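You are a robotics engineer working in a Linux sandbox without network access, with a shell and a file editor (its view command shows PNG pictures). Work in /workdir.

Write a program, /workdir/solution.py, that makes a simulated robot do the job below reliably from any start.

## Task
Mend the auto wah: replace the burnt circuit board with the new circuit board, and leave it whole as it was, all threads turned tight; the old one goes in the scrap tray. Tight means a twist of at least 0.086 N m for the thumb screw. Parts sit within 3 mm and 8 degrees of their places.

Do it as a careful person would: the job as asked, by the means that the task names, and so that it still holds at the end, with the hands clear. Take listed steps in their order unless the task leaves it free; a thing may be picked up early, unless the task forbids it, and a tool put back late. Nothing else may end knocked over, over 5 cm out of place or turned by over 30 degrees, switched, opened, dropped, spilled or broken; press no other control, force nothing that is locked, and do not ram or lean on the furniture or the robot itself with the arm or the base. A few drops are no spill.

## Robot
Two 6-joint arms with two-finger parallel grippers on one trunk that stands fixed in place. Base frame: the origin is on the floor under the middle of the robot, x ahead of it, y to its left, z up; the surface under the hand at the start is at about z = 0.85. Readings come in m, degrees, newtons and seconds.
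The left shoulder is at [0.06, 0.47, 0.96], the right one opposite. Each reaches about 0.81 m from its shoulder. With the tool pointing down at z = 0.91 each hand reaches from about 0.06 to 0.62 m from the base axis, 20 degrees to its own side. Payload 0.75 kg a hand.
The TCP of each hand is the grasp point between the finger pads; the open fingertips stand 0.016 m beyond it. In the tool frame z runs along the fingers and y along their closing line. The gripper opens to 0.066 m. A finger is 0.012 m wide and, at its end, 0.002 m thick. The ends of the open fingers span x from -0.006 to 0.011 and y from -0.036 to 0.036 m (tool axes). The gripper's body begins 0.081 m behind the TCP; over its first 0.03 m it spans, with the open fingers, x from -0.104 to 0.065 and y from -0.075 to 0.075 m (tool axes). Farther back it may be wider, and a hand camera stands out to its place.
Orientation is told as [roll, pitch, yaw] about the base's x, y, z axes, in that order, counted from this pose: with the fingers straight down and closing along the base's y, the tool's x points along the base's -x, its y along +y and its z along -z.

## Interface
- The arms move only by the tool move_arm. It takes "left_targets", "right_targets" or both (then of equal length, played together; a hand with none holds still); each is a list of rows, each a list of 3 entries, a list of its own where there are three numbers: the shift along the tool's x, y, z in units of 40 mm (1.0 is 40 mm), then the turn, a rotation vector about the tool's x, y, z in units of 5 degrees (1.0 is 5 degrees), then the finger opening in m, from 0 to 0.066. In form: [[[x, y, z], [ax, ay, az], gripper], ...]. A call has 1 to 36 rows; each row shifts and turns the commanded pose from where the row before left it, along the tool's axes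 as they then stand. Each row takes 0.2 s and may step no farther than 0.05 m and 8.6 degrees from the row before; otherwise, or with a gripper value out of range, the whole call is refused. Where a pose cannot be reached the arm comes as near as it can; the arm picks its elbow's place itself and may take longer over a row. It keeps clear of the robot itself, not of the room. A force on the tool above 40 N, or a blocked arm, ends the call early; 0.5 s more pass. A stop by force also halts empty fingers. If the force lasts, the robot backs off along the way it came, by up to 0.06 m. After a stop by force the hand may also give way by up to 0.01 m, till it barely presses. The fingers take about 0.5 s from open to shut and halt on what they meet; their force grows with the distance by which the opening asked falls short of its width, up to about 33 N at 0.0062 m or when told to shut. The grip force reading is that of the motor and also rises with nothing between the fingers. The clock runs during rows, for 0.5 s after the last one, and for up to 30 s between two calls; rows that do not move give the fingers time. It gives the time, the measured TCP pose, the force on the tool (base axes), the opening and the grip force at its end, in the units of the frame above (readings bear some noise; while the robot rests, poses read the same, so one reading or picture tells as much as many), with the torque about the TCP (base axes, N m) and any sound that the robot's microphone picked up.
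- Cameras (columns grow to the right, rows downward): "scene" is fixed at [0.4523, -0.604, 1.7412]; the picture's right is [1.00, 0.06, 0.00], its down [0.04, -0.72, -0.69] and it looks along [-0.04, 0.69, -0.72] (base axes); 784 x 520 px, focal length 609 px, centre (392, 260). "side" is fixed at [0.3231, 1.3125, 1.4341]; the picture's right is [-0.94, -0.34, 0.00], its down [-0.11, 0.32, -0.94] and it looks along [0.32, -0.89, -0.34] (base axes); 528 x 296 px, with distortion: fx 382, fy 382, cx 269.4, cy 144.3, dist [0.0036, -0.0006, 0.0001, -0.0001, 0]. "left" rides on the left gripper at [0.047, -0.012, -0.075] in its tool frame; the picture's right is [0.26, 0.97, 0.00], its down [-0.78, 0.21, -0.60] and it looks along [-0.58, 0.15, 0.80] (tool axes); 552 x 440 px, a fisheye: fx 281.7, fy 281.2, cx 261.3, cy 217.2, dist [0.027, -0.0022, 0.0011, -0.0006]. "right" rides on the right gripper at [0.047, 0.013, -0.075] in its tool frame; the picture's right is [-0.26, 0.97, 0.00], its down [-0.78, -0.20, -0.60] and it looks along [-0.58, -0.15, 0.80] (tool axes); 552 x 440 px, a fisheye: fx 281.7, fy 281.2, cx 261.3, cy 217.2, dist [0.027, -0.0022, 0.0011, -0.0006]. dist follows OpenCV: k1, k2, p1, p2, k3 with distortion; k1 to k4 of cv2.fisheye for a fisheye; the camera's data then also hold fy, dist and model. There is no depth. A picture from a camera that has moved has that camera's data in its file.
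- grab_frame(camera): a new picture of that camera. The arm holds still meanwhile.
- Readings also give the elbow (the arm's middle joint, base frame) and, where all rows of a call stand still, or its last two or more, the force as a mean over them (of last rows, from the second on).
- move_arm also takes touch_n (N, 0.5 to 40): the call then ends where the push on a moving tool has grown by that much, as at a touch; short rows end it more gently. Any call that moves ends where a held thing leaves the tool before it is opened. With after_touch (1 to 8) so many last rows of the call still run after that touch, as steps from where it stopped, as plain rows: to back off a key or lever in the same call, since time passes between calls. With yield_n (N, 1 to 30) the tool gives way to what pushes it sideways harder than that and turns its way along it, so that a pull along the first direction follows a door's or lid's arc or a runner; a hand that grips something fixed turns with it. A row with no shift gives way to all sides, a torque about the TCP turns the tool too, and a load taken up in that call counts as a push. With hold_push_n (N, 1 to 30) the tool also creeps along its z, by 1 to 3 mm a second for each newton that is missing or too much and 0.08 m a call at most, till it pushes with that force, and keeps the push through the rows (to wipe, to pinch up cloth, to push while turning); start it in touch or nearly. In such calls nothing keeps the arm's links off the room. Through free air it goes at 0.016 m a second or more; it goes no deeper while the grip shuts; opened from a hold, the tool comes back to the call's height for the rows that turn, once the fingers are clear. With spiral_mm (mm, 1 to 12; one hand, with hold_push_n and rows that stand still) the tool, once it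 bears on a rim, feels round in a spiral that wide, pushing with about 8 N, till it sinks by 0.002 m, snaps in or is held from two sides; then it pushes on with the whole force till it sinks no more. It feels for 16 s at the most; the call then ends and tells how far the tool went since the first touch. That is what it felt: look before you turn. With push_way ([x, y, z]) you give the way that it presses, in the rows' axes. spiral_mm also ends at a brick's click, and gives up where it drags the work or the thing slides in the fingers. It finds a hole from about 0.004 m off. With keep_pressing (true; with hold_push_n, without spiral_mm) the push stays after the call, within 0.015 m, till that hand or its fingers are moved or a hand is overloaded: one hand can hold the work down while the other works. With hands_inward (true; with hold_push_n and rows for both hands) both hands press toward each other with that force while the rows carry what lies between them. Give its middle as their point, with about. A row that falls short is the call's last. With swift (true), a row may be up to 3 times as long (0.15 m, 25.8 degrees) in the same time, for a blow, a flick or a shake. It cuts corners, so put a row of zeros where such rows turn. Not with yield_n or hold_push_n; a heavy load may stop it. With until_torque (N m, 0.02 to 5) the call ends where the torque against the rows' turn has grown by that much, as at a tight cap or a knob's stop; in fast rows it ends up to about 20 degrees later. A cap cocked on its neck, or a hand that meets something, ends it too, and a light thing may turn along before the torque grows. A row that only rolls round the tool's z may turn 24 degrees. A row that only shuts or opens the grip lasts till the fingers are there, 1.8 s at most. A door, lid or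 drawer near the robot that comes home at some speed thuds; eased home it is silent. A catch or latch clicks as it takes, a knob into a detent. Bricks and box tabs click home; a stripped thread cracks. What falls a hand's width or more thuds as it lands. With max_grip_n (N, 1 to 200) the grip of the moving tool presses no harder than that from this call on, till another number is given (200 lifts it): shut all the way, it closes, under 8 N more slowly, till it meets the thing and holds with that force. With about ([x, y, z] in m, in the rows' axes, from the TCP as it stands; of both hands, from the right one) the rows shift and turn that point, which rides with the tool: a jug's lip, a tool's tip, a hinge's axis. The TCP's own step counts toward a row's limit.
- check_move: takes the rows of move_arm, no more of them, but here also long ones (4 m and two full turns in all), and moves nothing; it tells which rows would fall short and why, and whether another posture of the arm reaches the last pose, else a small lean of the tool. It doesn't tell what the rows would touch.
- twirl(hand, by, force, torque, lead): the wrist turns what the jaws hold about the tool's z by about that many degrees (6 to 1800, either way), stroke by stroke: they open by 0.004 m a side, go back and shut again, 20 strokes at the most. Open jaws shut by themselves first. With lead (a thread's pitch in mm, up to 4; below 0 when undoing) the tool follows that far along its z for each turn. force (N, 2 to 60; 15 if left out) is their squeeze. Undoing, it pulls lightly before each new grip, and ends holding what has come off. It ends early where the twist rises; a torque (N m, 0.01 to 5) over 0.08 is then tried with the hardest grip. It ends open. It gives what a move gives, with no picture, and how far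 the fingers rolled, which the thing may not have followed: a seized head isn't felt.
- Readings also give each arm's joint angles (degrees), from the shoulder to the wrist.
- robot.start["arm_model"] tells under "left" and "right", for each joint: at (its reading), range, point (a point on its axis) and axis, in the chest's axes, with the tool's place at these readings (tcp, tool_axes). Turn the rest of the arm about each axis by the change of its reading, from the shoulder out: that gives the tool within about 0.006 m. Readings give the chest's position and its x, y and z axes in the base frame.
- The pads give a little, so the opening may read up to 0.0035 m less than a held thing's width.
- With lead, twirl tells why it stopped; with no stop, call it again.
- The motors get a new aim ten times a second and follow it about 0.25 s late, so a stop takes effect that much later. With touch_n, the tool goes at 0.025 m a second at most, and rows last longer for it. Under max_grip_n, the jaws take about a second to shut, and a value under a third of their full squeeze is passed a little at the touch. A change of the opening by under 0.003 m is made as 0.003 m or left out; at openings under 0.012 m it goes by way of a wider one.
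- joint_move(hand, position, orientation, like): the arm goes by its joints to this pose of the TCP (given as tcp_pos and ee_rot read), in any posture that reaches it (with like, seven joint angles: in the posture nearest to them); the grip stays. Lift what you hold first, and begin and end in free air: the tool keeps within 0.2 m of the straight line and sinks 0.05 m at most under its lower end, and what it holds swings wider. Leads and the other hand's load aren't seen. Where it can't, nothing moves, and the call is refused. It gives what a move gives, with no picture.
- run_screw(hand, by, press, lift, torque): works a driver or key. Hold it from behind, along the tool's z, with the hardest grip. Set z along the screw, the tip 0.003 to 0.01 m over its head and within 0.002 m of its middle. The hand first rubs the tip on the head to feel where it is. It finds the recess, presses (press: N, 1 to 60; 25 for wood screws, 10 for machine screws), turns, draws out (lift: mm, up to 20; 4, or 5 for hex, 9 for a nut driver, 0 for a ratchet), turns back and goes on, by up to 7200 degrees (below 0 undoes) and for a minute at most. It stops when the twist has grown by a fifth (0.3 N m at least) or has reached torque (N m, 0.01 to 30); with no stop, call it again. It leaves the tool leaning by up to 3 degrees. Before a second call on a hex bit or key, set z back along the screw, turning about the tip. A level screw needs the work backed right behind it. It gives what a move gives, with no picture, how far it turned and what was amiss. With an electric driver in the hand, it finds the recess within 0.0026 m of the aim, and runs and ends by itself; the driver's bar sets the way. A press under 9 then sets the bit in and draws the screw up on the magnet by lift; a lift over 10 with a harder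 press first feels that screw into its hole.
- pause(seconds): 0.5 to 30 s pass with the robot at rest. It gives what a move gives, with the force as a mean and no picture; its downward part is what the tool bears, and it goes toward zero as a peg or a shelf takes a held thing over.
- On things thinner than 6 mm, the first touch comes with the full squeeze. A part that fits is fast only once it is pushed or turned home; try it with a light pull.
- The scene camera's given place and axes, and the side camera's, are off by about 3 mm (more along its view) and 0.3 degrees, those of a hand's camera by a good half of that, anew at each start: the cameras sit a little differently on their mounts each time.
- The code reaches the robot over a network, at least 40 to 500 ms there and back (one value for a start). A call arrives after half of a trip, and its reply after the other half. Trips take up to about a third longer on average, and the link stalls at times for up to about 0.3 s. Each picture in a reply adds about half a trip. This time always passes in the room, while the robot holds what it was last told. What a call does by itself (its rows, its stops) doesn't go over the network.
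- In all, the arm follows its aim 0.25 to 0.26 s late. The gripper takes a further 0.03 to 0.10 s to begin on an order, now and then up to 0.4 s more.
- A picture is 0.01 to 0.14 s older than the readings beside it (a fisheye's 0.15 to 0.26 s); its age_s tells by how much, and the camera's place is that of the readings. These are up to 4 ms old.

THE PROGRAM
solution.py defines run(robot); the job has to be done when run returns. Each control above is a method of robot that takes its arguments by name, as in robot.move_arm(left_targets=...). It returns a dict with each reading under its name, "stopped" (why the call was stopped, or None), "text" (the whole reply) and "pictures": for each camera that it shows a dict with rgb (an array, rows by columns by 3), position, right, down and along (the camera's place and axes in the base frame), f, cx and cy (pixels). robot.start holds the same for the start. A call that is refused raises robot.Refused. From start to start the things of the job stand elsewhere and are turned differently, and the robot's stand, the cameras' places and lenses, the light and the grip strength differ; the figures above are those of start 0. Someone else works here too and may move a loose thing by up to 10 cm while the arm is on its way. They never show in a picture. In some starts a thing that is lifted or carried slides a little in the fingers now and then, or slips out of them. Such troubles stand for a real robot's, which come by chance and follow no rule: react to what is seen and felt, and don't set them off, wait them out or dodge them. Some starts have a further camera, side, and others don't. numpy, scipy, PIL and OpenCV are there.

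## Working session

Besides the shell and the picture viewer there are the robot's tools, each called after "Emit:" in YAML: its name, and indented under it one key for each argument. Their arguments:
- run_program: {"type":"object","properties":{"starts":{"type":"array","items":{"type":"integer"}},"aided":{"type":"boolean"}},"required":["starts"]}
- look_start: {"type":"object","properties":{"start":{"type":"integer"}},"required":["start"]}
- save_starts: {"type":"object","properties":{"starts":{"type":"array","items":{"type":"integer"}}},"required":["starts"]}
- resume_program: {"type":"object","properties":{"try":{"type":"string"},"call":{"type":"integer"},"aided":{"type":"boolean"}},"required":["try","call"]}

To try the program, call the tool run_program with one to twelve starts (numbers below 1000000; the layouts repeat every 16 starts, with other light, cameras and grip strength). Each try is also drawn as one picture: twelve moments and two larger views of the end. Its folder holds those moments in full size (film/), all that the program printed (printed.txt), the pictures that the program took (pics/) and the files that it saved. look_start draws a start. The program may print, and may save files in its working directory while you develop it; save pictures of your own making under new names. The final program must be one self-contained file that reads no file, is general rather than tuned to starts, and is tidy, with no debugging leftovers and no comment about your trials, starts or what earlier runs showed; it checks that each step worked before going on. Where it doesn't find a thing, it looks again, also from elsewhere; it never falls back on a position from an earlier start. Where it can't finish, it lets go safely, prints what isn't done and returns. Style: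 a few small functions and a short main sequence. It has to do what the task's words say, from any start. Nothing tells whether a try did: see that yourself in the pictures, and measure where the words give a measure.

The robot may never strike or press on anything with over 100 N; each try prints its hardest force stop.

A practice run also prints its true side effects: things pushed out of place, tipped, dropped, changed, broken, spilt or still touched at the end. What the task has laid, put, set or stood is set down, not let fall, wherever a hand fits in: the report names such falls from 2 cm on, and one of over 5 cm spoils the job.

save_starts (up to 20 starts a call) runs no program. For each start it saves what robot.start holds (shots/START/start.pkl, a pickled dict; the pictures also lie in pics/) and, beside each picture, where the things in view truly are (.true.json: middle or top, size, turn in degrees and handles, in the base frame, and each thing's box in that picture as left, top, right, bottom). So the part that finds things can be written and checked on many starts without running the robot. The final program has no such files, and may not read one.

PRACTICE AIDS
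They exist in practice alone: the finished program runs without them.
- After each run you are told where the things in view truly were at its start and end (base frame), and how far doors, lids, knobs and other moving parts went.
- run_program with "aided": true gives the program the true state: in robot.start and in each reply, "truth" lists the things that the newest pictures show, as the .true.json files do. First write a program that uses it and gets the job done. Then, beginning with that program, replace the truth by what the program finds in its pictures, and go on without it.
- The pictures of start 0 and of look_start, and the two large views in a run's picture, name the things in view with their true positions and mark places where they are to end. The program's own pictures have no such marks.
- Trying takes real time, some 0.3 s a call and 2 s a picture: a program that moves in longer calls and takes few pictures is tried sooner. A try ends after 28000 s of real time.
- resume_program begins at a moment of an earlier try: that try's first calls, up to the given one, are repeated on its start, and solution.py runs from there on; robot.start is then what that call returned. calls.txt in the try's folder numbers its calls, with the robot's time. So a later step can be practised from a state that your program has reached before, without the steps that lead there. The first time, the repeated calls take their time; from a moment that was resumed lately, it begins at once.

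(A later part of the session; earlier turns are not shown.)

```bash
cd /workdir && wc -l src/*.py && cat src/a_core.py src/b_track.py
```

```text
  245 src/a_core.py
  147 src/b_track.py
   84 src/c_things.py
  213 src/d_hand.py
  177 src/e_bench.py
  203 src/f_moves.py
   80 src/g_job.py
  100 src/z_dev.py
 1249 total
"""Replace the burnt circuit board of the auto wah."""
import cv2
import numpy as np
from scipy.spatial.transform import Rotation

MM = 0.001
DEG = np.pi / 180
TIP = 0.016                                  # fingertips beyond the TCP
WIDE = 0.066                                 # fingers fully open
POINT_DOWN = np.diag([-1.0, 1.0, -1.0])


class Trouble(Exception):
    """A step could not be done."""


# ---------------------------------------------------------------- poses (4 x 4 matrices)

def pose(place=(0, 0, 0), turn=np.eye(3)):
    matrix = np.eye(4)
    matrix[:3, :3], matrix[:3, 3] = turn, place
    return matrix


def spin(vector):
    return cv2.Rodrigues(np.asarray(vector, float))[0]


def flat(x, y, z, yaw=0.0):
    return pose((x, y, z), spin((0, 0, yaw)))


def yaw_of(frame):
    return np.arctan2(frame[1, 0], frame[0, 0])


def wrap(angle):
    return (angle + np.pi) % (2 * np.pi) - np.pi


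def unit(vectors):
    return vectors / (np.linalg.norm(vectors, axis=-1, keepdims=True) + 1e-12)


def carry(frame, points):
    return np.asarray(points) @ frame[:3, :3].T + frame[:3, 3]


def nudged(frame, step):
    """The frame shifted by step[:3] and turned about its own origin by step[3:], in outer axes."""
    return pose(frame[:3, 3] + step[:3], spin(step[3:]) @ frame[:3, :3])


def step_to(goal, frame):
    """The step that nudges frame onto goal."""
    turn = Rotation.from_matrix(goal[:3, :3] @ frame[:3, :3].T).as_rotvec()
    return np.r_[goal[:3, 3] - frame[:3, 3], turn]


def line(start, end, pace):
    """Poses on the straight way from start to end, a row apart."""
    step = step_to(end, start)
    count = int(max(norm(step[:3]) / pace, norm(step[3:]) / (8 * DEG))) + 1
    return [nudged(start, step * (k + 1) / count) for k in range(count)]


def raised(frame, height):
    return pose(frame[:3, 3] + (0, 0, height), frame[:3, :3])


inv = np.linalg.inv
norm = np.linalg.norm


# ---------------------------------------------------------------- cameras

class Picture:
    """One picture with its lens model."""

    def __init__(self, data):
        self.rgb = cv2.GaussianBlur(data["rgb"].astype(np.float32), (0, 0), 0.7)
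        self.focal = np.array([data["f"], data.get("fy", data["f"])])
        self.centre = np.array([data["cx"], data["cy"]])
        self.fisheye = data["dist"] if data.get("model") == "fisheye" else None
        u, _, v = np.linalg.svd(np.array([data["right"], data["down"], data["along"]]).T)
        self.frame = pose(data["position"], u @ v)
        self.hidden = np.zeros(self.rgb.shape[:2], bool)

    def pixels(self, points):
        """Pixels of points given in the camera's axes."""
        if self.fisheye is None:
            return self.centre + self.focal * points[..., :2] / np.maximum(points[..., 2:], 1e-3)
        radius = np.hypot(points[..., 0], points[..., 1]) + 1e-12
        angle = np.arctan2(radius, points[..., 2])
        bent = angle * np.polyval([*self.fisheye[::-1], 1], np.minimum(angle, 1.4) ** 2)
        return self.centre + self.focal * points[..., :2] * (bent / radius)[..., None]

    def shows(self, uv):
        height, width = self.hidden.shape
        inside = ((uv > 3) & (uv < (width - 4, height - 4))).all(-1)
        if self.fisheye is not None:
            inside &= norm(uv - self.centre, axis=-1) < 1.04 * self.focal[0]
        at = np.clip(np.rint(uv), 0, (width - 1, height - 1)).astype(int)
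        return inside & ~self.hidden[at[..., 1], at[..., 0]]

    def sample(self, uv):
        """Colours at a 2-D array of pixels."""
        uv = uv.astype(np.float32)
        return cv2.remap(self.rgb, uv[..., 0], uv[..., 1], cv2.INTER_LINEAR, borderMode=cv2.BORDER_REPLICATE)


# How much a colour looks like each kind of surface; "any" takes every change of colour for an edge.
LIKENESS = {
    "dark": lambda c: -c.max(-1),
    "hole": lambda c: -c.mean(-1),
    "finger": lambda c: -np.minimum(c.max(-1), 150),
    "green": lambda c: 1.5 * (c[..., 1] - c[..., 0]),
    "yellow": lambda c: c[..., 0] - c[..., 2],
    "blue": lambda c: 2 * (c[..., 2] - c[..., 1]),
    "red": lambda c: c[..., 0] - c[..., 1],
}


def contrast(kind, inner, outer):
    return norm(inner - outer, axis=-1) if kind == "any" else LIKENESS[kind](inner) - LIKENESS[kind](outer)


def find_edges(picture, kind, uv, normals, reach):
    """Offsets along the outward normals of the best edges, and their contrast."""
    along = np.arange(-reach - 1.5, reach + 1.6, 0.5)
    colours = picture.sample(uv[:, None] + along[:, None] * normals[:, None])
    along = along[2:-2]
    rise = contrast(kind, colours[:, :-4], colours[:, 4:])
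    best = 1 + np.argmax((rise * np.exp(-0.35 * (along / reach) ** 2))[:, 1:-1], axis=1)
    before, peak, after = (rise[np.arange(len(uv)), best + k] for k in (-1, 0, 1))
    between = 0.5 * (before - after) / np.minimum(before - 2 * peak + after, -1e-6)
    return along[best] + 0.5 * np.clip(between, -1, 1), peak


def robust_fit(misses, x, scale, rounds=4):
    """Gauss-Newton on pixel misses with a Cauchy loss; x is in units of its own prior spread."""
    for _ in range(rounds):
        miss = misses(x)
        slope = np.array([(misses(x + 1e-3 * e) - miss) / 1e-3 for e in np.eye(len(x))]).T
        weight = 1 / (1 + (miss / scale) ** 2) / max(scale, 1.0) ** 2
        x = x - np.linalg.solve(slope.T @ (slope * weight[:, None]) + np.eye(len(x)), slope.T @ (weight * miss) + x)
    return x


# ---------------------------------------------------------------- shapes

def box(x0, x1, y0, y1, z0, z1):
    return np.array([(x, y, z) for x in (x0, x1) for y in (y0, y1) for z in {z0, z1}]) * MM


def drum(x, y, z0, z1, radius, sides=28):
    angles = np.arange(sides) * 2 * np.pi / sides
    return np.array([(x + radius * np.cos(a), y + radius * np.sin(a), z) for a in angles for z in {z0, z1}]) * MM


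def outline(body, eye, spacing=3 * MM, trim=2 * MM):
    """Points on the outline of a convex body seen from eye, and the outline's direction there."""
    rays = body - eye
    axis = unit(rays.mean(0))
    across = unit(np.cross(axis, (0.3, 0.9, 0.1)))
    seen = np.c_[rays @ across, rays @ np.cross(axis, across)] / np.maximum(rays @ axis, 1e-3)[:, None]
    ring = body[cv2.convexHull((seen * 1000).astype(np.float32), returnPoints=False).ravel()]
    points, ways = [], []
    for a, b in zip(ring, np.roll(ring, -1, 0)):
        length = norm(b - a)
        count = int((length - 2 * trim) / spacing) + 1
        parts = np.linspace(trim / length, 1 - trim / length, count) if count > 1 else [0.5]
        points += [a + (b - a) * part for part in parts]
        ways += [(b - a) / length] * len(parts)
    return np.array(points), np.array(ways)


def behind(points, eye, solid):
    """Which points the bounding box of a solid hides from eye."""
    rays = points - eye + 1e-12
    ends = np.array([(solid.min(0) + 0.3 * MM - eye) / rays, (solid.max(0) - 0.3 * MM - eye) / rays])
    enter, leave = ends.min(0).max(1), ends.max(0).min(1)
    return (enter < leave) & (enter < 0.995) & (leave > 0)


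def finger_rim(gap, side):
    """The corners of a finger's outline, in the tool frame."""
    corners = np.array([(15.8, 17.1, -20), (8.4, 1.7, 16), (8.4, 0.1, 16), (-1.2, 0.1, 16), (-17.8, 4.8, -30)]) * MM
    return (corners + (0, gap / 2, 0)) * (1, side, 1)


def finger_mask(picture, mount, gap):
    mask = np.zeros(picture.hidden.shape, np.uint8)
    roots = np.array([(22, 30, -50), (22, 6, -50), (-28, 7, -58), (-28, 30, -58)]) * MM
    for side in (-1, 1):
        blade, hub = ((part + (0, gap / 2, 0)) * (1, side, 1) for part in (roots, box(0, 25.5, 3, 32, -70, -36)))
        for body in (np.vstack([finger_rim(gap, side), blade]), hub):
            points = np.linspace(body[:, None], body[None], 7).reshape(-1, 3)
            uv = picture.pixels(carry(inv(mount), points))
            cv2.fillConvexPoly(mask, cv2.convexHull(np.rint(uv).astype(np.int32)), 1)
    return cv2.dilate(mask, np.ones((9, 9), np.uint8)) > 0


def image_normals(picture, to_camera, points, ways):
    uv = picture.pixels(carry(to_camera, points))
    along = unit(picture.pixels(carry(to_camera, points + 0.1 * MM * ways)) - uv)
    return uv, np.c_[along[:, 1], -along[:, 0]]


def best_shift(picture, groups, span):
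    """The shift in pixels that lays outline points, given as (kind, uv, normals), on the clearest edges."""
    steps = np.arange(-span, span + 1, 2.0)
    shifts = np.stack(np.meshgrid(steps, steps), -1).reshape(-1, 2)
    score = -2e-4 * norm(shifts, axis=1) ** 2
    for kind, uv, normals in groups:
        at = uv + shifts[:, None]
        rise = contrast(kind, picture.sample(at - 2.5 * normals), picture.sample(at + 2.5 * normals))
        score += (np.clip(rise / 60, -0.5, 1) * picture.shows(at)).sum(1) * (0.3 if kind == "any" else 1)
    return shifts[np.argmax(score)]


def calibrate_mount(picture, mount, gap):
    """The camera's true place on the hand, from the outline of the open fingers; and how well it fits."""
    points, ways = [], []
    for side in (-1, 1):
        rim = finger_rim(gap, side)
        for k, first, last, count in ((0, 0.25, 0.95, 12), (2, 0.15, 0.85, 8), (3, 0.04, 0.8, 14)):
            points += list(rim[k] + np.linspace(first, last, count)[:, None] * (rim[k + 1] - rim[k]))
            ways += [-side * unit(rim[k + 1] - rim[k])] * count
    points, ways = np.array(points), np.array(ways)
    spread = np.array([3 * MM] * 3 + [0.2 * DEG] * 3)
    x = np.zeros(6)
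    uv, normals = image_normals(picture, inv(mount), points, ways)
    near_tip = points[:, 2] > 4 * MM
    shift = best_shift(picture, [("finger", uv[near_tip], normals[near_tip])], 24)
    for reach in (8, 5, 3, 2):
        uv, normals = image_normals(picture, inv(nudged(mount, x * spread)), points, ways)
        offsets, strength = find_edges(picture, "finger", uv + shift, normals, reach)
        found, shift = uv + shift + offsets[:, None] * normals, 0

        def misses(x):
            at = picture.pixels(carry(inv(nudged(mount, x * spread)), points))
            return ((at - found) * normals).sum(1) * (strength > 15)
        x = robust_fit(misses, x, max(0.6, reach / 4))
    return nudged(mount, x * spread), np.mean((abs(misses(x)) < 1) & (strength > 15))


# ---------------------------------------------------------------- finding and tracking things by their outlines

def spread(xy, z, tilt, yaw):
    """How unsure a pose is, from mm and degrees."""
    return np.array([xy * MM, xy * MM, z * MM, tilt * DEG, tilt * DEG, yaw * DEG])


FIXED = spread(0, 0, 0, 0)
SEEN = 0.6                                  # share of its outline by which a thing is recognised


class Thing:
    """A rigid thing: convex parts as (kind of surface, corners), the solids that hide others, and its pose."""

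    def __init__(self, name, parts, solids, size, base=0.0, grip=None):
        self.name, self.parts, self.solids, self.grip = name, parts, solids, grip
        self.size = np.array(size) * MM     # of the room that it takes up
        self.base = base                    # height of its frame over what it lies on
        self.on, self.frame = None, None    # the thing or hand that carries it, if any, and its pose there
        self.match = 0.0                    # share of its outline that the last picture confirmed
        self.twin = None                    # another thing that looks much like it
        self.reversible = True              # it looks the same when turned half round

    def world(self, trial={}):
        """Its pose in the base frame; trial may hold other poses for it and for its carriers."""
        frame = trial.get(self, self.frame)
        return frame if self.on is None else self.on.world(trial) @ frame

    def root(self):
        return self.on.root() if isinstance(self.on, Thing) else self

    def pass_to(self, carrier):
        self.on, self.frame = carrier, self.world() if carrier is None else inv(carrier.world()) @ self.world()


def likely_poses(picture, camera, thing, near, span, count=4, grain=2 * MM, rim=50):
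    """Level poses at near's height and within span of it where a top view shows the thing's outline best."""
    steps = np.arange(-int(span / grain) - rim, int(span / grain) + rim + 1) * grain
    grid = np.stack(np.meshgrid(steps, steps, [0.0], indexing="ij"), -1)[:, :, 0] + near[:3, 3]
    inner = len(steps) - 2 * rim
    yaws = np.arange(48) * np.pi / 24
    scores = np.zeros((len(yaws), inner, inner), np.float32)
    for kind, body in thing.parts:
        if np.ptp(body[:, :2], axis=0).min() < 12 * MM:
            continue
        uv = picture.pixels(carry(inv(camera), grid + (0, 0, body[:, 2].max())))
        view, seen = picture.sample(uv), picture.shows(uv).astype(np.uint8)
        seen = cv2.erode(seen, np.ones((5, 5), np.uint8))
        rises = []
        for angle in yaws[::2]:
            dx, dy = 1.5 * np.cos(angle), 1.5 * np.sin(angle)
            sides = [cv2.warpAffine(view, np.array([[1, 0, k * dy], [0, 1, k * dx]]), seen.shape) for k in (1, -1)]
            rises.append((np.clip(contrast(kind, *sides) / 40, -0.5, 1) * seen * (0.4 if kind == "any" else 1)))
        points, ways = outline(body, np.array([0, 0, 9.0]), spacing=6 * MM)
        outward = np.arctan2(ways[:, 1], ways[:, 0]) + np.pi / 2
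        for score, yaw in zip(scores, yaws):
            cells = np.rint(carry(flat(0, 0, 0, yaw), points)[:, :2] / grain).astype(int) + rim
            for (i, j), way in zip(cells, np.rint((outward + yaw) / yaws[2]).astype(int)):
                score += rises[way % len(rises)][i:i + inner, j:j + inner]
    for _ in range(count):
        k, i, j = np.unravel_index(np.argmax(scores), scores.shape)
        yield flat(*grid[i + rim, j + rim], yaws[k])
        scores[np.arange(k - 4, k + 5) % len(yaws), max(i - 8, 0):i + 9, max(j - 8, 0):j + 9] = 0


def visible_outline(picture, camera, thing, frames):
    """Per part: kind, outline points in the thing's axes, their pixels and outward normals."""
    to_camera = inv(camera) @ frames[thing]
    eye = inv(to_camera)[:3, 3]
    for kind, body in thing.parts:
        if carry(to_camera, body)[:, 2].min() < 0.01:
            continue
        points, ways = outline(body, eye)
        uv, normals = image_normals(picture, to_camera, points, ways)
        seen = picture.shows(uv)
        for other, frame in frames.items():
            into = inv(frame) @ frames[thing]
            for solid in other.solids:
                if solid is not body:
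                    seen &= ~behind(carry(into, points), carry(into, eye), solid)
        if seen.any():
            yield kind, points[seen], uv[seen], normals[seen]


def track(picture, holder, mount, spreads, others=(), search=0):
    """Fit the poses of the camera's holder and of things to a picture; spreads tell how unsure each is.

    Each thing is first sought, with what it carries, within search pixels. Sets their match, returns the poses."""
    things = [thing for thing in spreads if thing is not holder]
    scale = np.concatenate([*spreads.values(), [0.4]])
    free = scale > 0

    def state(x):
        steps = np.zeros(len(scale))
        steps[free] = x * scale[free]
        trial = {t: t.frame @ nudged(np.eye(4), steps[6 * k:6 * k + 6]) for k, t in enumerate(spreads)}
        return trial, holder.world(trial) @ mount, steps[-1]

    def misses(x):
        trial, camera, bloom = state(x)
        to_camera = {thing: inv(camera) @ thing.world(trial) for thing in things}
        return np.concatenate([
            (((picture.pixels(carry(to_camera[thing], points)) - found) * normals).sum(1) - bloom * dark) * ok
            for thing, points, found, normals, dark, ok in edges] + [[0.0]])

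    x = np.zeros(free.sum())
    for reach in (7, 5, 3, 2, 2):
        trial, camera, _ = state(x)
        frames = {thing: thing.world(trial) for thing in (*things, *others)}
        groups = [(thing, *group) for thing in things for group in visible_outline(picture, camera, thing, frames)]
        shifts = {root: best_shift(picture, [(k, uv, n) for t, k, _, uv, n in groups if t.root() is root], search)
                  for root in {thing.root() for thing in things}}
        search, edges = 0, []
        for thing, kind, points, uv, normals in groups:
            uv = uv + shifts[thing.root()]
            offsets, strength = find_edges(picture, kind, uv, normals, min(reach, 4 if kind == "any" else 7))
            clear = strength > (12 if kind == "any" else 16)
            edges.append((thing, points, uv + offsets[:, None] * normals, normals, kind == "dark", clear))
        x = robust_fit(misses, x, max(0.6, reach / 4), rounds=3)
    close = np.split(abs(misses(x)) < 1, np.cumsum([len(edge[1]) for edge in edges]))
    for thing in things:
        hits = [c & edge[5] for c, edge in zip(close, edges) if edge[0] is thing]
        thing.match = np.concatenate(hits).sum() / max(sum(map(len, hits)), 10) if hits else 0.0
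    debug_fit(picture, edges, close)  # DEV
    return state(x)[0]


def search_for(picture, camera, thing, near, span, others, heights=(0,)):
    """Look for a thing round near, lying flat or askew at some heights; sets its pose if it is recognised."""
    holder = Thing("camera", [], [], ())
    holder.frame = pose(camera[:3, 3])
    before, thing.on, fits = (thing.on, thing.frame), None, [(0, near)]
    for height in heights:
        spreads = {holder: spread(0, 4, 1, 0), thing: spread(4, 8, 12, 5) if height else spread(4, 0, 0, 5)}
        for thing.frame in likely_poses(picture, camera, thing, raised(near, height), span):
            frame = track(picture, holder, pose(turn=camera[:3, :3]), spreads, others)[thing]
            if thing.twin not in others or norm(step_to(frame, thing.twin.world())[:3]) > 30 * MM:
                fits.append((thing.match, frame))
    debug_print("   search", thing.name, [(round(float(m), 2), f[:3, 3].round(3).tolist(), round(yaw_of(f) / DEG)) for m, f in fits[1:]])  # DEV
    good = 0.85 * max(match for match, _ in fits)
    thing.match, frame = next(fit for fit in fits if fit[0] >= good)
    if thing.reversible and frame[:2, 0] @ near[:2, 0] < 0:
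        frame = frame @ flat(0, 0, 0, np.pi)
    thing.on, thing.frame = (None, frame) if thing.match > SEEN else before
    return thing.match > SEEN
```

```bash
cd /workdir && cat src/c_things.py src/d_hand.py
```

```text
# ---------------------------------------------------------------- the things, in mm and in their own axes
# Seen from above, each has its long side along y; the case's and plate's origin is the middle of the rim.

TABLE = 0.85
RIM = TABLE + 58 * MM
MAT = np.array([(-120, -305), (160, 330)]) * MM             # corners of the work mat, from the cradle
BOARD_SEAT = flat(0, 0, -24 * MM)                           # in the case
BATTERY_SEAT = flat(0, -16 * MM, 1.6 * MM)                  # on a board
SCREW_SEATS = [flat(0, y * MM, 3 * MM) for y in (51, -51)]  # on the plate
RACK_PLACE = flat(-75 * MM, 0, -41.5 * MM)                  # from the case
RACK_SEATS = [flat(0, y * MM, 0) for y in (22, -22)]
TRAY_FLOOR = 4 * MM


class Grip:
    """The ways to hold a thing: poses of the tool in its axes, each with a cost."""

    def __init__(self, width, opening, tips, yaws):
        self.width, self.opening = width * MM, opening * MM
        tools, costs = [], []
        for tip, tip_cost in tips.items():
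            for yaw, yaw_cost in yaws.items():
                for lean in np.array([0, 4, -4, 8, -8, 12, -12, 16, -17, 20, 25]) * DEG:
                    place = flat(*np.array(tip) * MM + (0, 0, 4 * MM * abs(np.sin(lean))), yaw * DEG)
                    tools.append(place @ pose(turn=spin((0, -lean, 0)) @ POINT_DOWN) @ pose((-2 * MM, 0, -TIP)))
                    costs.append(tip_cost + yaw_cost + (lean / (13 * DEG)) ** 2)
        self.tools, self.costs = np.array(tools), np.array(costs)


def make_case():
    walls = [box(*sorted((44 * k, 47 * k)), -59.5, 59.5, -50, 0) for k in (1, -1)]
    walls += [box(-47, 47, *sorted((56.6 * k, 59.5 * k)), -50, 0) for k in (1, -1)]
    edges = [box(-47, 47, -59.5, 59.5, 0, 0), box(-44, 44, -56.6, 56.6, 0, 0)]
    edges += [drum(0, y, 0, 0, 5, sides=16) for y in (51, -51)]
    return Thing("case", [("any", edge) for edge in edges], walls, (180, 170))


def make_plate():
    handle, sheet = box(-31.7, 31.7, -17.8, 17.8, 3, 11), box(-47, 47, -59.5, 59.5, 0, 3)
    grip = Grip(35.3, 50, {(0, 0, 5): 0, (-8, 0, 5): 0.1}, {0: 0, 180: 0.5})
    parts = [("dark", handle), ("any", box(-47, 47, -59.5, 59.5, 3, 3))]
    parts += [("hole", drum(0, y, 3, 3, 2.65, sides=12)) for y in (51, -51)]
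    return Thing("back plate", parts, [handle, sheet], (94, 119), 3 * MM, grip)


def make_screw():
    head = drum(0, 0, 1.3, 9.2, 7.8)
    grip = Grip(14.5, 26, {(0, 0, 3): 0}, {0: 0})
    return Thing("thumb screw", [("dark", head)], [head], (16, 16), 0, grip)


def make_rack():
    return Thing("screw rack", [("hole", drum(0, y, 0, 0, 2.4, sides=14)) for y in (22, -22)], [], ())


def make_lid():
    """The closed pedal as it looks from afar."""
    lid = make_plate()
    lid.name = "pedal"
    lid.parts[2:] = [("dark", carry(seat, make_screw().solids[0])) for seat in SCREW_SEATS]
    return lid


def make_board(name, knob_kind):
    sheet, knob = box(-33, 33, -45, 45, 0, 1.6), drum(0, 25.2, 1.6, 18, 9.15)
    bars = [box(*sorted((a * x, a * 27.3)), *sorted((b * y - 16, b * 16.3 - 16)), 1.6, 8.1)
            for a in (1, -1) for b in (1, -1) for x, y in ((17, 13.9), (24.9, 5.9))]
    parts = [("green", box(-33, 33, -45, 45, 1.6, 1.6)), (knob_kind, drum(0, 25.2, 18, 18, 9.15))]
    grip = Grip(18.4, 32, {(0, 25.2, 5.5): 0}, {90: 0, 75: 0.1, 105: 0.1, 60: 0.5, 120: 0.5})
    board = Thing(name, parts + [("dark", bar) for bar in bars], [sheet, knob, *bars], (66, 90), 0, grip)
    board.reversible = False
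    return board


def make_battery():
    top, body = box(-24.4, 20.1, -12.9, 12.9, 17, 17), box(-24, 20, -12.9, 12.9, 0, 17)
    grip = Grip(25.4, 35, {(0, 0, 5): 0}, {0: 0, 180: 0.5})
    return Thing("battery", [("blue", top)], [body], (56, 56), 0, grip)


def make_tray():
    return Thing("scrap tray", [("red", box(-57.5, 57.5, -75, 75, 0, 28))], [], (115, 150))


# ---------------------------------------------------------------- the hands

PLAY = np.array([0.20, 0.68, 0.40, 0.21, 0.19, 0.20]) * DEG     # how far each joint trails its aim
COARSE = np.array([0.3, 0, 0.4, 0, 0, 0]) * DEG                 # smaller turns of these are left to the wrist
FOCUS = pose((0, 0, 20 * MM))                                   # the point of the tool that is steered
WRIST = 0.2                                                     # behind the TCP
REACH = 0.598                                                   # from shoulder to wrist
ROLL = 165 * DEG                                                # of the last joint, either way
TRAVEL = RIM + 62 * MM                                          # TCP height at which a held thing clears all others


def upright(place, yaw):
    return flat(*place, yaw) @ pose(turn=POINT_DOWN)


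def heading(tool):
    _, _, z, w = Rotation.from_matrix(tool[:3, :3] @ POINT_DOWN).as_quat()
    return 2 * np.arctan2(z, w)


def azimuth(vectors):
    return np.arctan2(vectors[..., 1], vectors[..., 0])


class Hand:
    """One arm. It takes true poses; error is what its readings are off by, sag what they trail the aim by."""

    def __init__(self, robot, side):
        self.robot, self.side = robot, side
        self.model = robot.start["arm_model"][side]
        self.shoulder = np.add(self.model["point"][1], robot.start["chest position"])
        self.error, self.bias = np.zeros(6), np.zeros(6)
        self.anchor = self.error            # the error as last seen at the pedal
        self.note(robot.start)
        self.aim, self.opening = upright(nudged(self.read, self.sag(self.read))[:3, 3].round(4), 0), WIDE
        self.mount_fit = -1
        self.calibrate(Picture(robot.start["pictures"][side]))
        self.rest = upright(self.shoulder * (1, 0.9, 1) + (0.24, 0, 0.11), 0)

    def note(self, reply):
        self.reply = reply
        turn = Rotation.from_euler("xyz", reply[self.side + "_ee_rot"], degrees=True).as_matrix()
        self.read = pose(reply[self.side + "_tcp_pos"], turn @ POINT_DOWN)
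        self.gap = reply[self.side + "_finger_gap"]
        self.joints = np.array(reply[self.side + "_joint angles"]) * DEG

    def calibrate(self, picture):
        mount, fit = calibrate_mount(picture, inv(self.read) @ picture.frame, self.gap)
        debug_print("   mount", self.side, mount[:3, 3], fit)  # DEV
        if fit > self.mount_fit:
            self.mount, self.mount_fit = mount, fit

    @property
    def tool(self):
        return nudged(self.read, self.error)

    frame = tool

    def world(self, trial={}):
        return trial.get(self, self.tool)

    def jacobian(self, offset=np.zeros(3)):
        frame, axes, points = np.eye(4), [], []
        for axis, point, at, angle in zip(self.model["axis"], self.model["point"], self.model["at"], self.joints):
            if any(axis):
                axes.append(frame[:3, :3] @ axis)
                points.append(carry(frame, point))
                frame = frame @ pose(point, spin(np.multiply(axis, angle - at * DEG))) @ pose(np.negative(point))
        return np.c_[np.cross(axes, carry(frame, self.model["tcp"]) + offset - np.array(points)), axes].T

    def arm(self, tools):
        """From the shoulder to the wrist, for poses of the tool."""
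        return tools[..., :3, 3] - self.error[:3] - WRIST * tools[..., :3, 2] @ spin(self.error[3:]) - self.shoulder

    def sag(self, tool):
        """The arm's weight bends it the more the farther it reaches; bias is the part that was learnt."""
        x, y, _ = tool[:3, 3] - self.shoulder
        return self.bias + (0, 0, 20 * MM * (x * x + y * y), 2.2 * DEG * y, -2.2 * DEG * x, 0)

    def rolled(self, tool):
        """The angle of the last joint for a pose of the tool."""
        return wrap(heading(tool) - self.error[5] - azimuth(self.arm(tool)))

    def strain(self, tools):
        """How awkward it is to work at these level poses and just over them; infinite where it can't be done."""
        arm = self.arm(tools)
        stretch = norm(arm + (0, 0, 30 * MM), axis=-1)
        roll = wrap(azimuth(tools[..., :3, 1]) - np.pi / 2 - self.error[5] - azimuth(arm))
        possible = (stretch < REACH) & (stretch > 0.34) & (abs(roll) < ROLL)
        return np.where(possible, 2 * np.maximum(1 - (REACH - stretch) / (30 * MM), 0) ** 2, np.inf)

    def reachable(self, goal):
        """The goal, leant outward as far as the arm's length needs."""
        for _ in range(4):
            arm = self.arm(goal)
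            lean = np.cross(goal[:3, 2], unit(arm)) * max(norm(arm) - REACH, 0) / WRIST
            goal = nudged(goal @ FOCUS, np.r_[0, 0, 0, lean]) @ inv(FOCUS)
        return goal

    def miss(self, goal):
        return step_to(goal @ FOCUS, self.tool @ FOCUS)

    def is_at(self, goal, margin):
        miss = self.miss(self.reachable(goal))
        return max(norm(miss[:2]), abs(miss[2]) / 3, norm(miss[3:5]) * 0.03, abs(miss[5]) * 0.07) < margin

    def send(self, aims, **options):
        """Move through these aims, which the robot keeps on a grid of 0.1 mm; a number sets the fingers."""
        for first in range(0, len(aims), 36):
            rows, last, opening = [], self.aim, self.opening
            for aim in aims[first:first + 36]:
                if np.isscalar(aim):
                    aim, opening = last, aim
                aim, axes = pose(aim[:3, 3].round(4), aim[:3, :3]), last[:3, :3]
                step, last = step_to(aim, last), aim
                rows.append([list(step[:3] @ axes / 0.04), list(step[3:] @ axes / (5 * DEG)), opening])
            self.note(self.robot.move_arm(**{self.side + "_targets": rows}, **options))
            self.aim, self.opening = last, opening
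            debug_reply(self, "send")  # DEV
            if self.reply["stopped"]:
                self.aim = pose(self.read[:3, 3].round(4), self.read[:3, :3])
                if "until_torque" not in options or "torque" not in self.reply["stopped"]:
                    raise Trouble(f"the {self.side} hand was stopped: {self.reply['stopped']}")
                return

    def shift(self, goal, pace=15 * MM, touching=False):
        """Move straight to a pose, leading each joint by its play, and learn the bias from the outcome."""
        goal, before, slope = self.reachable(goal), self.read, self.jacobian()
        weighed = self.jacobian(self.tool[:3, 2] * FOCUS[2, 3]) / spread(0.2, 0.6, 1, 0.2)[:, None]
        wanted = self.miss(goal) / spread(0.2, 0.6, 1, 0.2)
        used = abs(np.linalg.solve(weighed, wanted)) >= COARSE
        turns = np.linalg.lstsq(weighed * used, wanted, rcond=None)[0]
        lead = PLAY * np.sign(turns) * (abs(turns) > 0.06 * DEG)
        step = step_to(goal, self.tool) if used.all() or max(abs(turns)) > 5 * DEG else slope @ turns
        self.send(line(self.aim, nudged(before, step + slope @ lead + self.sag(goal)), pace))
        if not touching:
            short = (step - step_to(self.read, before)).clip(-spread(4, 6, 1.2, 1.2), spread(4, 6, 1.2, 1.2))
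            self.bias += short * (0.25 + 0.5 * abs(short) / spread(4, 6, 1.2, 1.2))
        debug_miss(self, goal, before, turns, slope, touching)  # DEV

    def settle(self, goal, margin, tries=8):
        for _ in range(tries):
            if not self.is_at(goal, margin):
                self.shift(goal, 8 * MM)

    def dip(self, goal, depth):
        """Aim with the wrist alone, then go down through the goal with the shoulder alone: this strays least."""
        for left in reversed(range(9)):
            slope = self.jacobian(self.tool[:3, 2] * FOCUS[2, 3])[:3, [1, 3, 4]]
            shoulder, *wrist = np.linalg.solve(slope, self.miss(goal)[:3])
            debug_print("   aim", (slope[:, 1:] @ wrist / MM).round(1), round(self.miss(goal)[2] / MM, 1))  # DEV
            if not left or norm(slope[:, 1:] @ wrist) < 0.35 * MM:
                break
            self.send([nudged(self.aim, self.jacobian()[:, 3:5] @ wrist)])
        self.send(line(self.aim, nudged(self.aim, self.jacobian()[:, 1] * (shoulder - depth / slope[2, 0])), 2 * MM))

    def rise(self):
        """Straight up out of the work, then on to the travel height."""
        for height in (25 * MM, 1):
            room = TRAVEL - self.tool[2, 3]
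            if room > 4 * MM:
                self.shift(raised(self.tool, min(height, room)), 8 * MM)

    def fly(self, goal):
        """Go to a pose over the goal at travel height or above, by a way that the wrist's roll allows."""
        self.rise()
        goal = self.reachable(raised(goal, max(TRAVEL - goal[2, 3], 0)))
        ends = []
        for tool in (nudged(self.aim, self.error - self.sag(self.aim)), goal):
            yaw = azimuth(self.arm(tool)) + self.rolled(tool) + self.error[5]
            tilt = Rotation.from_matrix(spin((0, 0, -yaw)) @ tool[:3, :3] @ POINT_DOWN).as_rotvec()
            ends.append(np.r_[carry(tool, (0, 0, -WRIST))[:2], tool[2, 3], yaw, tilt])
        way = ends[1] - ends[0]
        count = int(max(norm(way[:3]) / (25 * MM), (abs(way[3]) + norm(way[4:])) / (7 * DEG))) + 2
        aims = [self.aim]
        for x, y, z, yaw, *tilt in np.linspace(*ends, count + 1)[1:]:
            turn = spin((0, 0, yaw)) @ spin(tilt) @ POINT_DOWN
            tool = self.reachable(pose((x + WRIST * turn[0, 2], y + WRIST * turn[1, 2], z), turn))
            aims += line(aims[-1], nudged(tool, self.sag(tool) - self.error), 45 * MM)
        self.send(aims[1:])

    def park(self):
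        if not self.is_at(self.rest, 20 * MM):
            self.fly(self.rest)

    def grip(self, opening, roll=None):
        """Take the load off the joints and set the fingers; then, if asked, turn the last joint to an angle."""
        aims = line(self.aim, nudged(self.read, self.sag(self.read)), 10 * MM)
        self.send(aims + [opening, opening] + ([] if roll is None else self.rolls(aims[-1], roll)))

    def rolls(self, aim, angle, pace=23 * DEG):
        turn = self.rolled(self.tool) - angle
        count = int(abs(turn) / pace) + 1
        return [aim @ flat(0, 0, 0, turn * (k + 1) / count) for k in range(count)]

    def wiggle(self, radius):
        """Circle outward and back under the load that the hand bears on."""
        angles = np.arange(1, 37) * np.pi / 4
        radii = radius * np.minimum(angles / angles[24], (angles[-1] - angles) / angles[5]).clip(0, 1)
        self.send([pose((r * np.cos(a), r * np.sin(a), 0)) @ self.aim for r, a in zip(radii, angles)])

    def wait(self):
        self.note(self.robot.pause(seconds=0.5))

    def picture(self):
        self.wait()
        picture = Picture(self.robot.grab_frame(camera=self.side)["pictures"][self.side])
        if self.mount_fit < 0.85 and self.gap > WIDE - MM:
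            self.calibrate(picture)
        picture.hidden = finger_mask(picture, self.mount, self.gap)
        return picture
```

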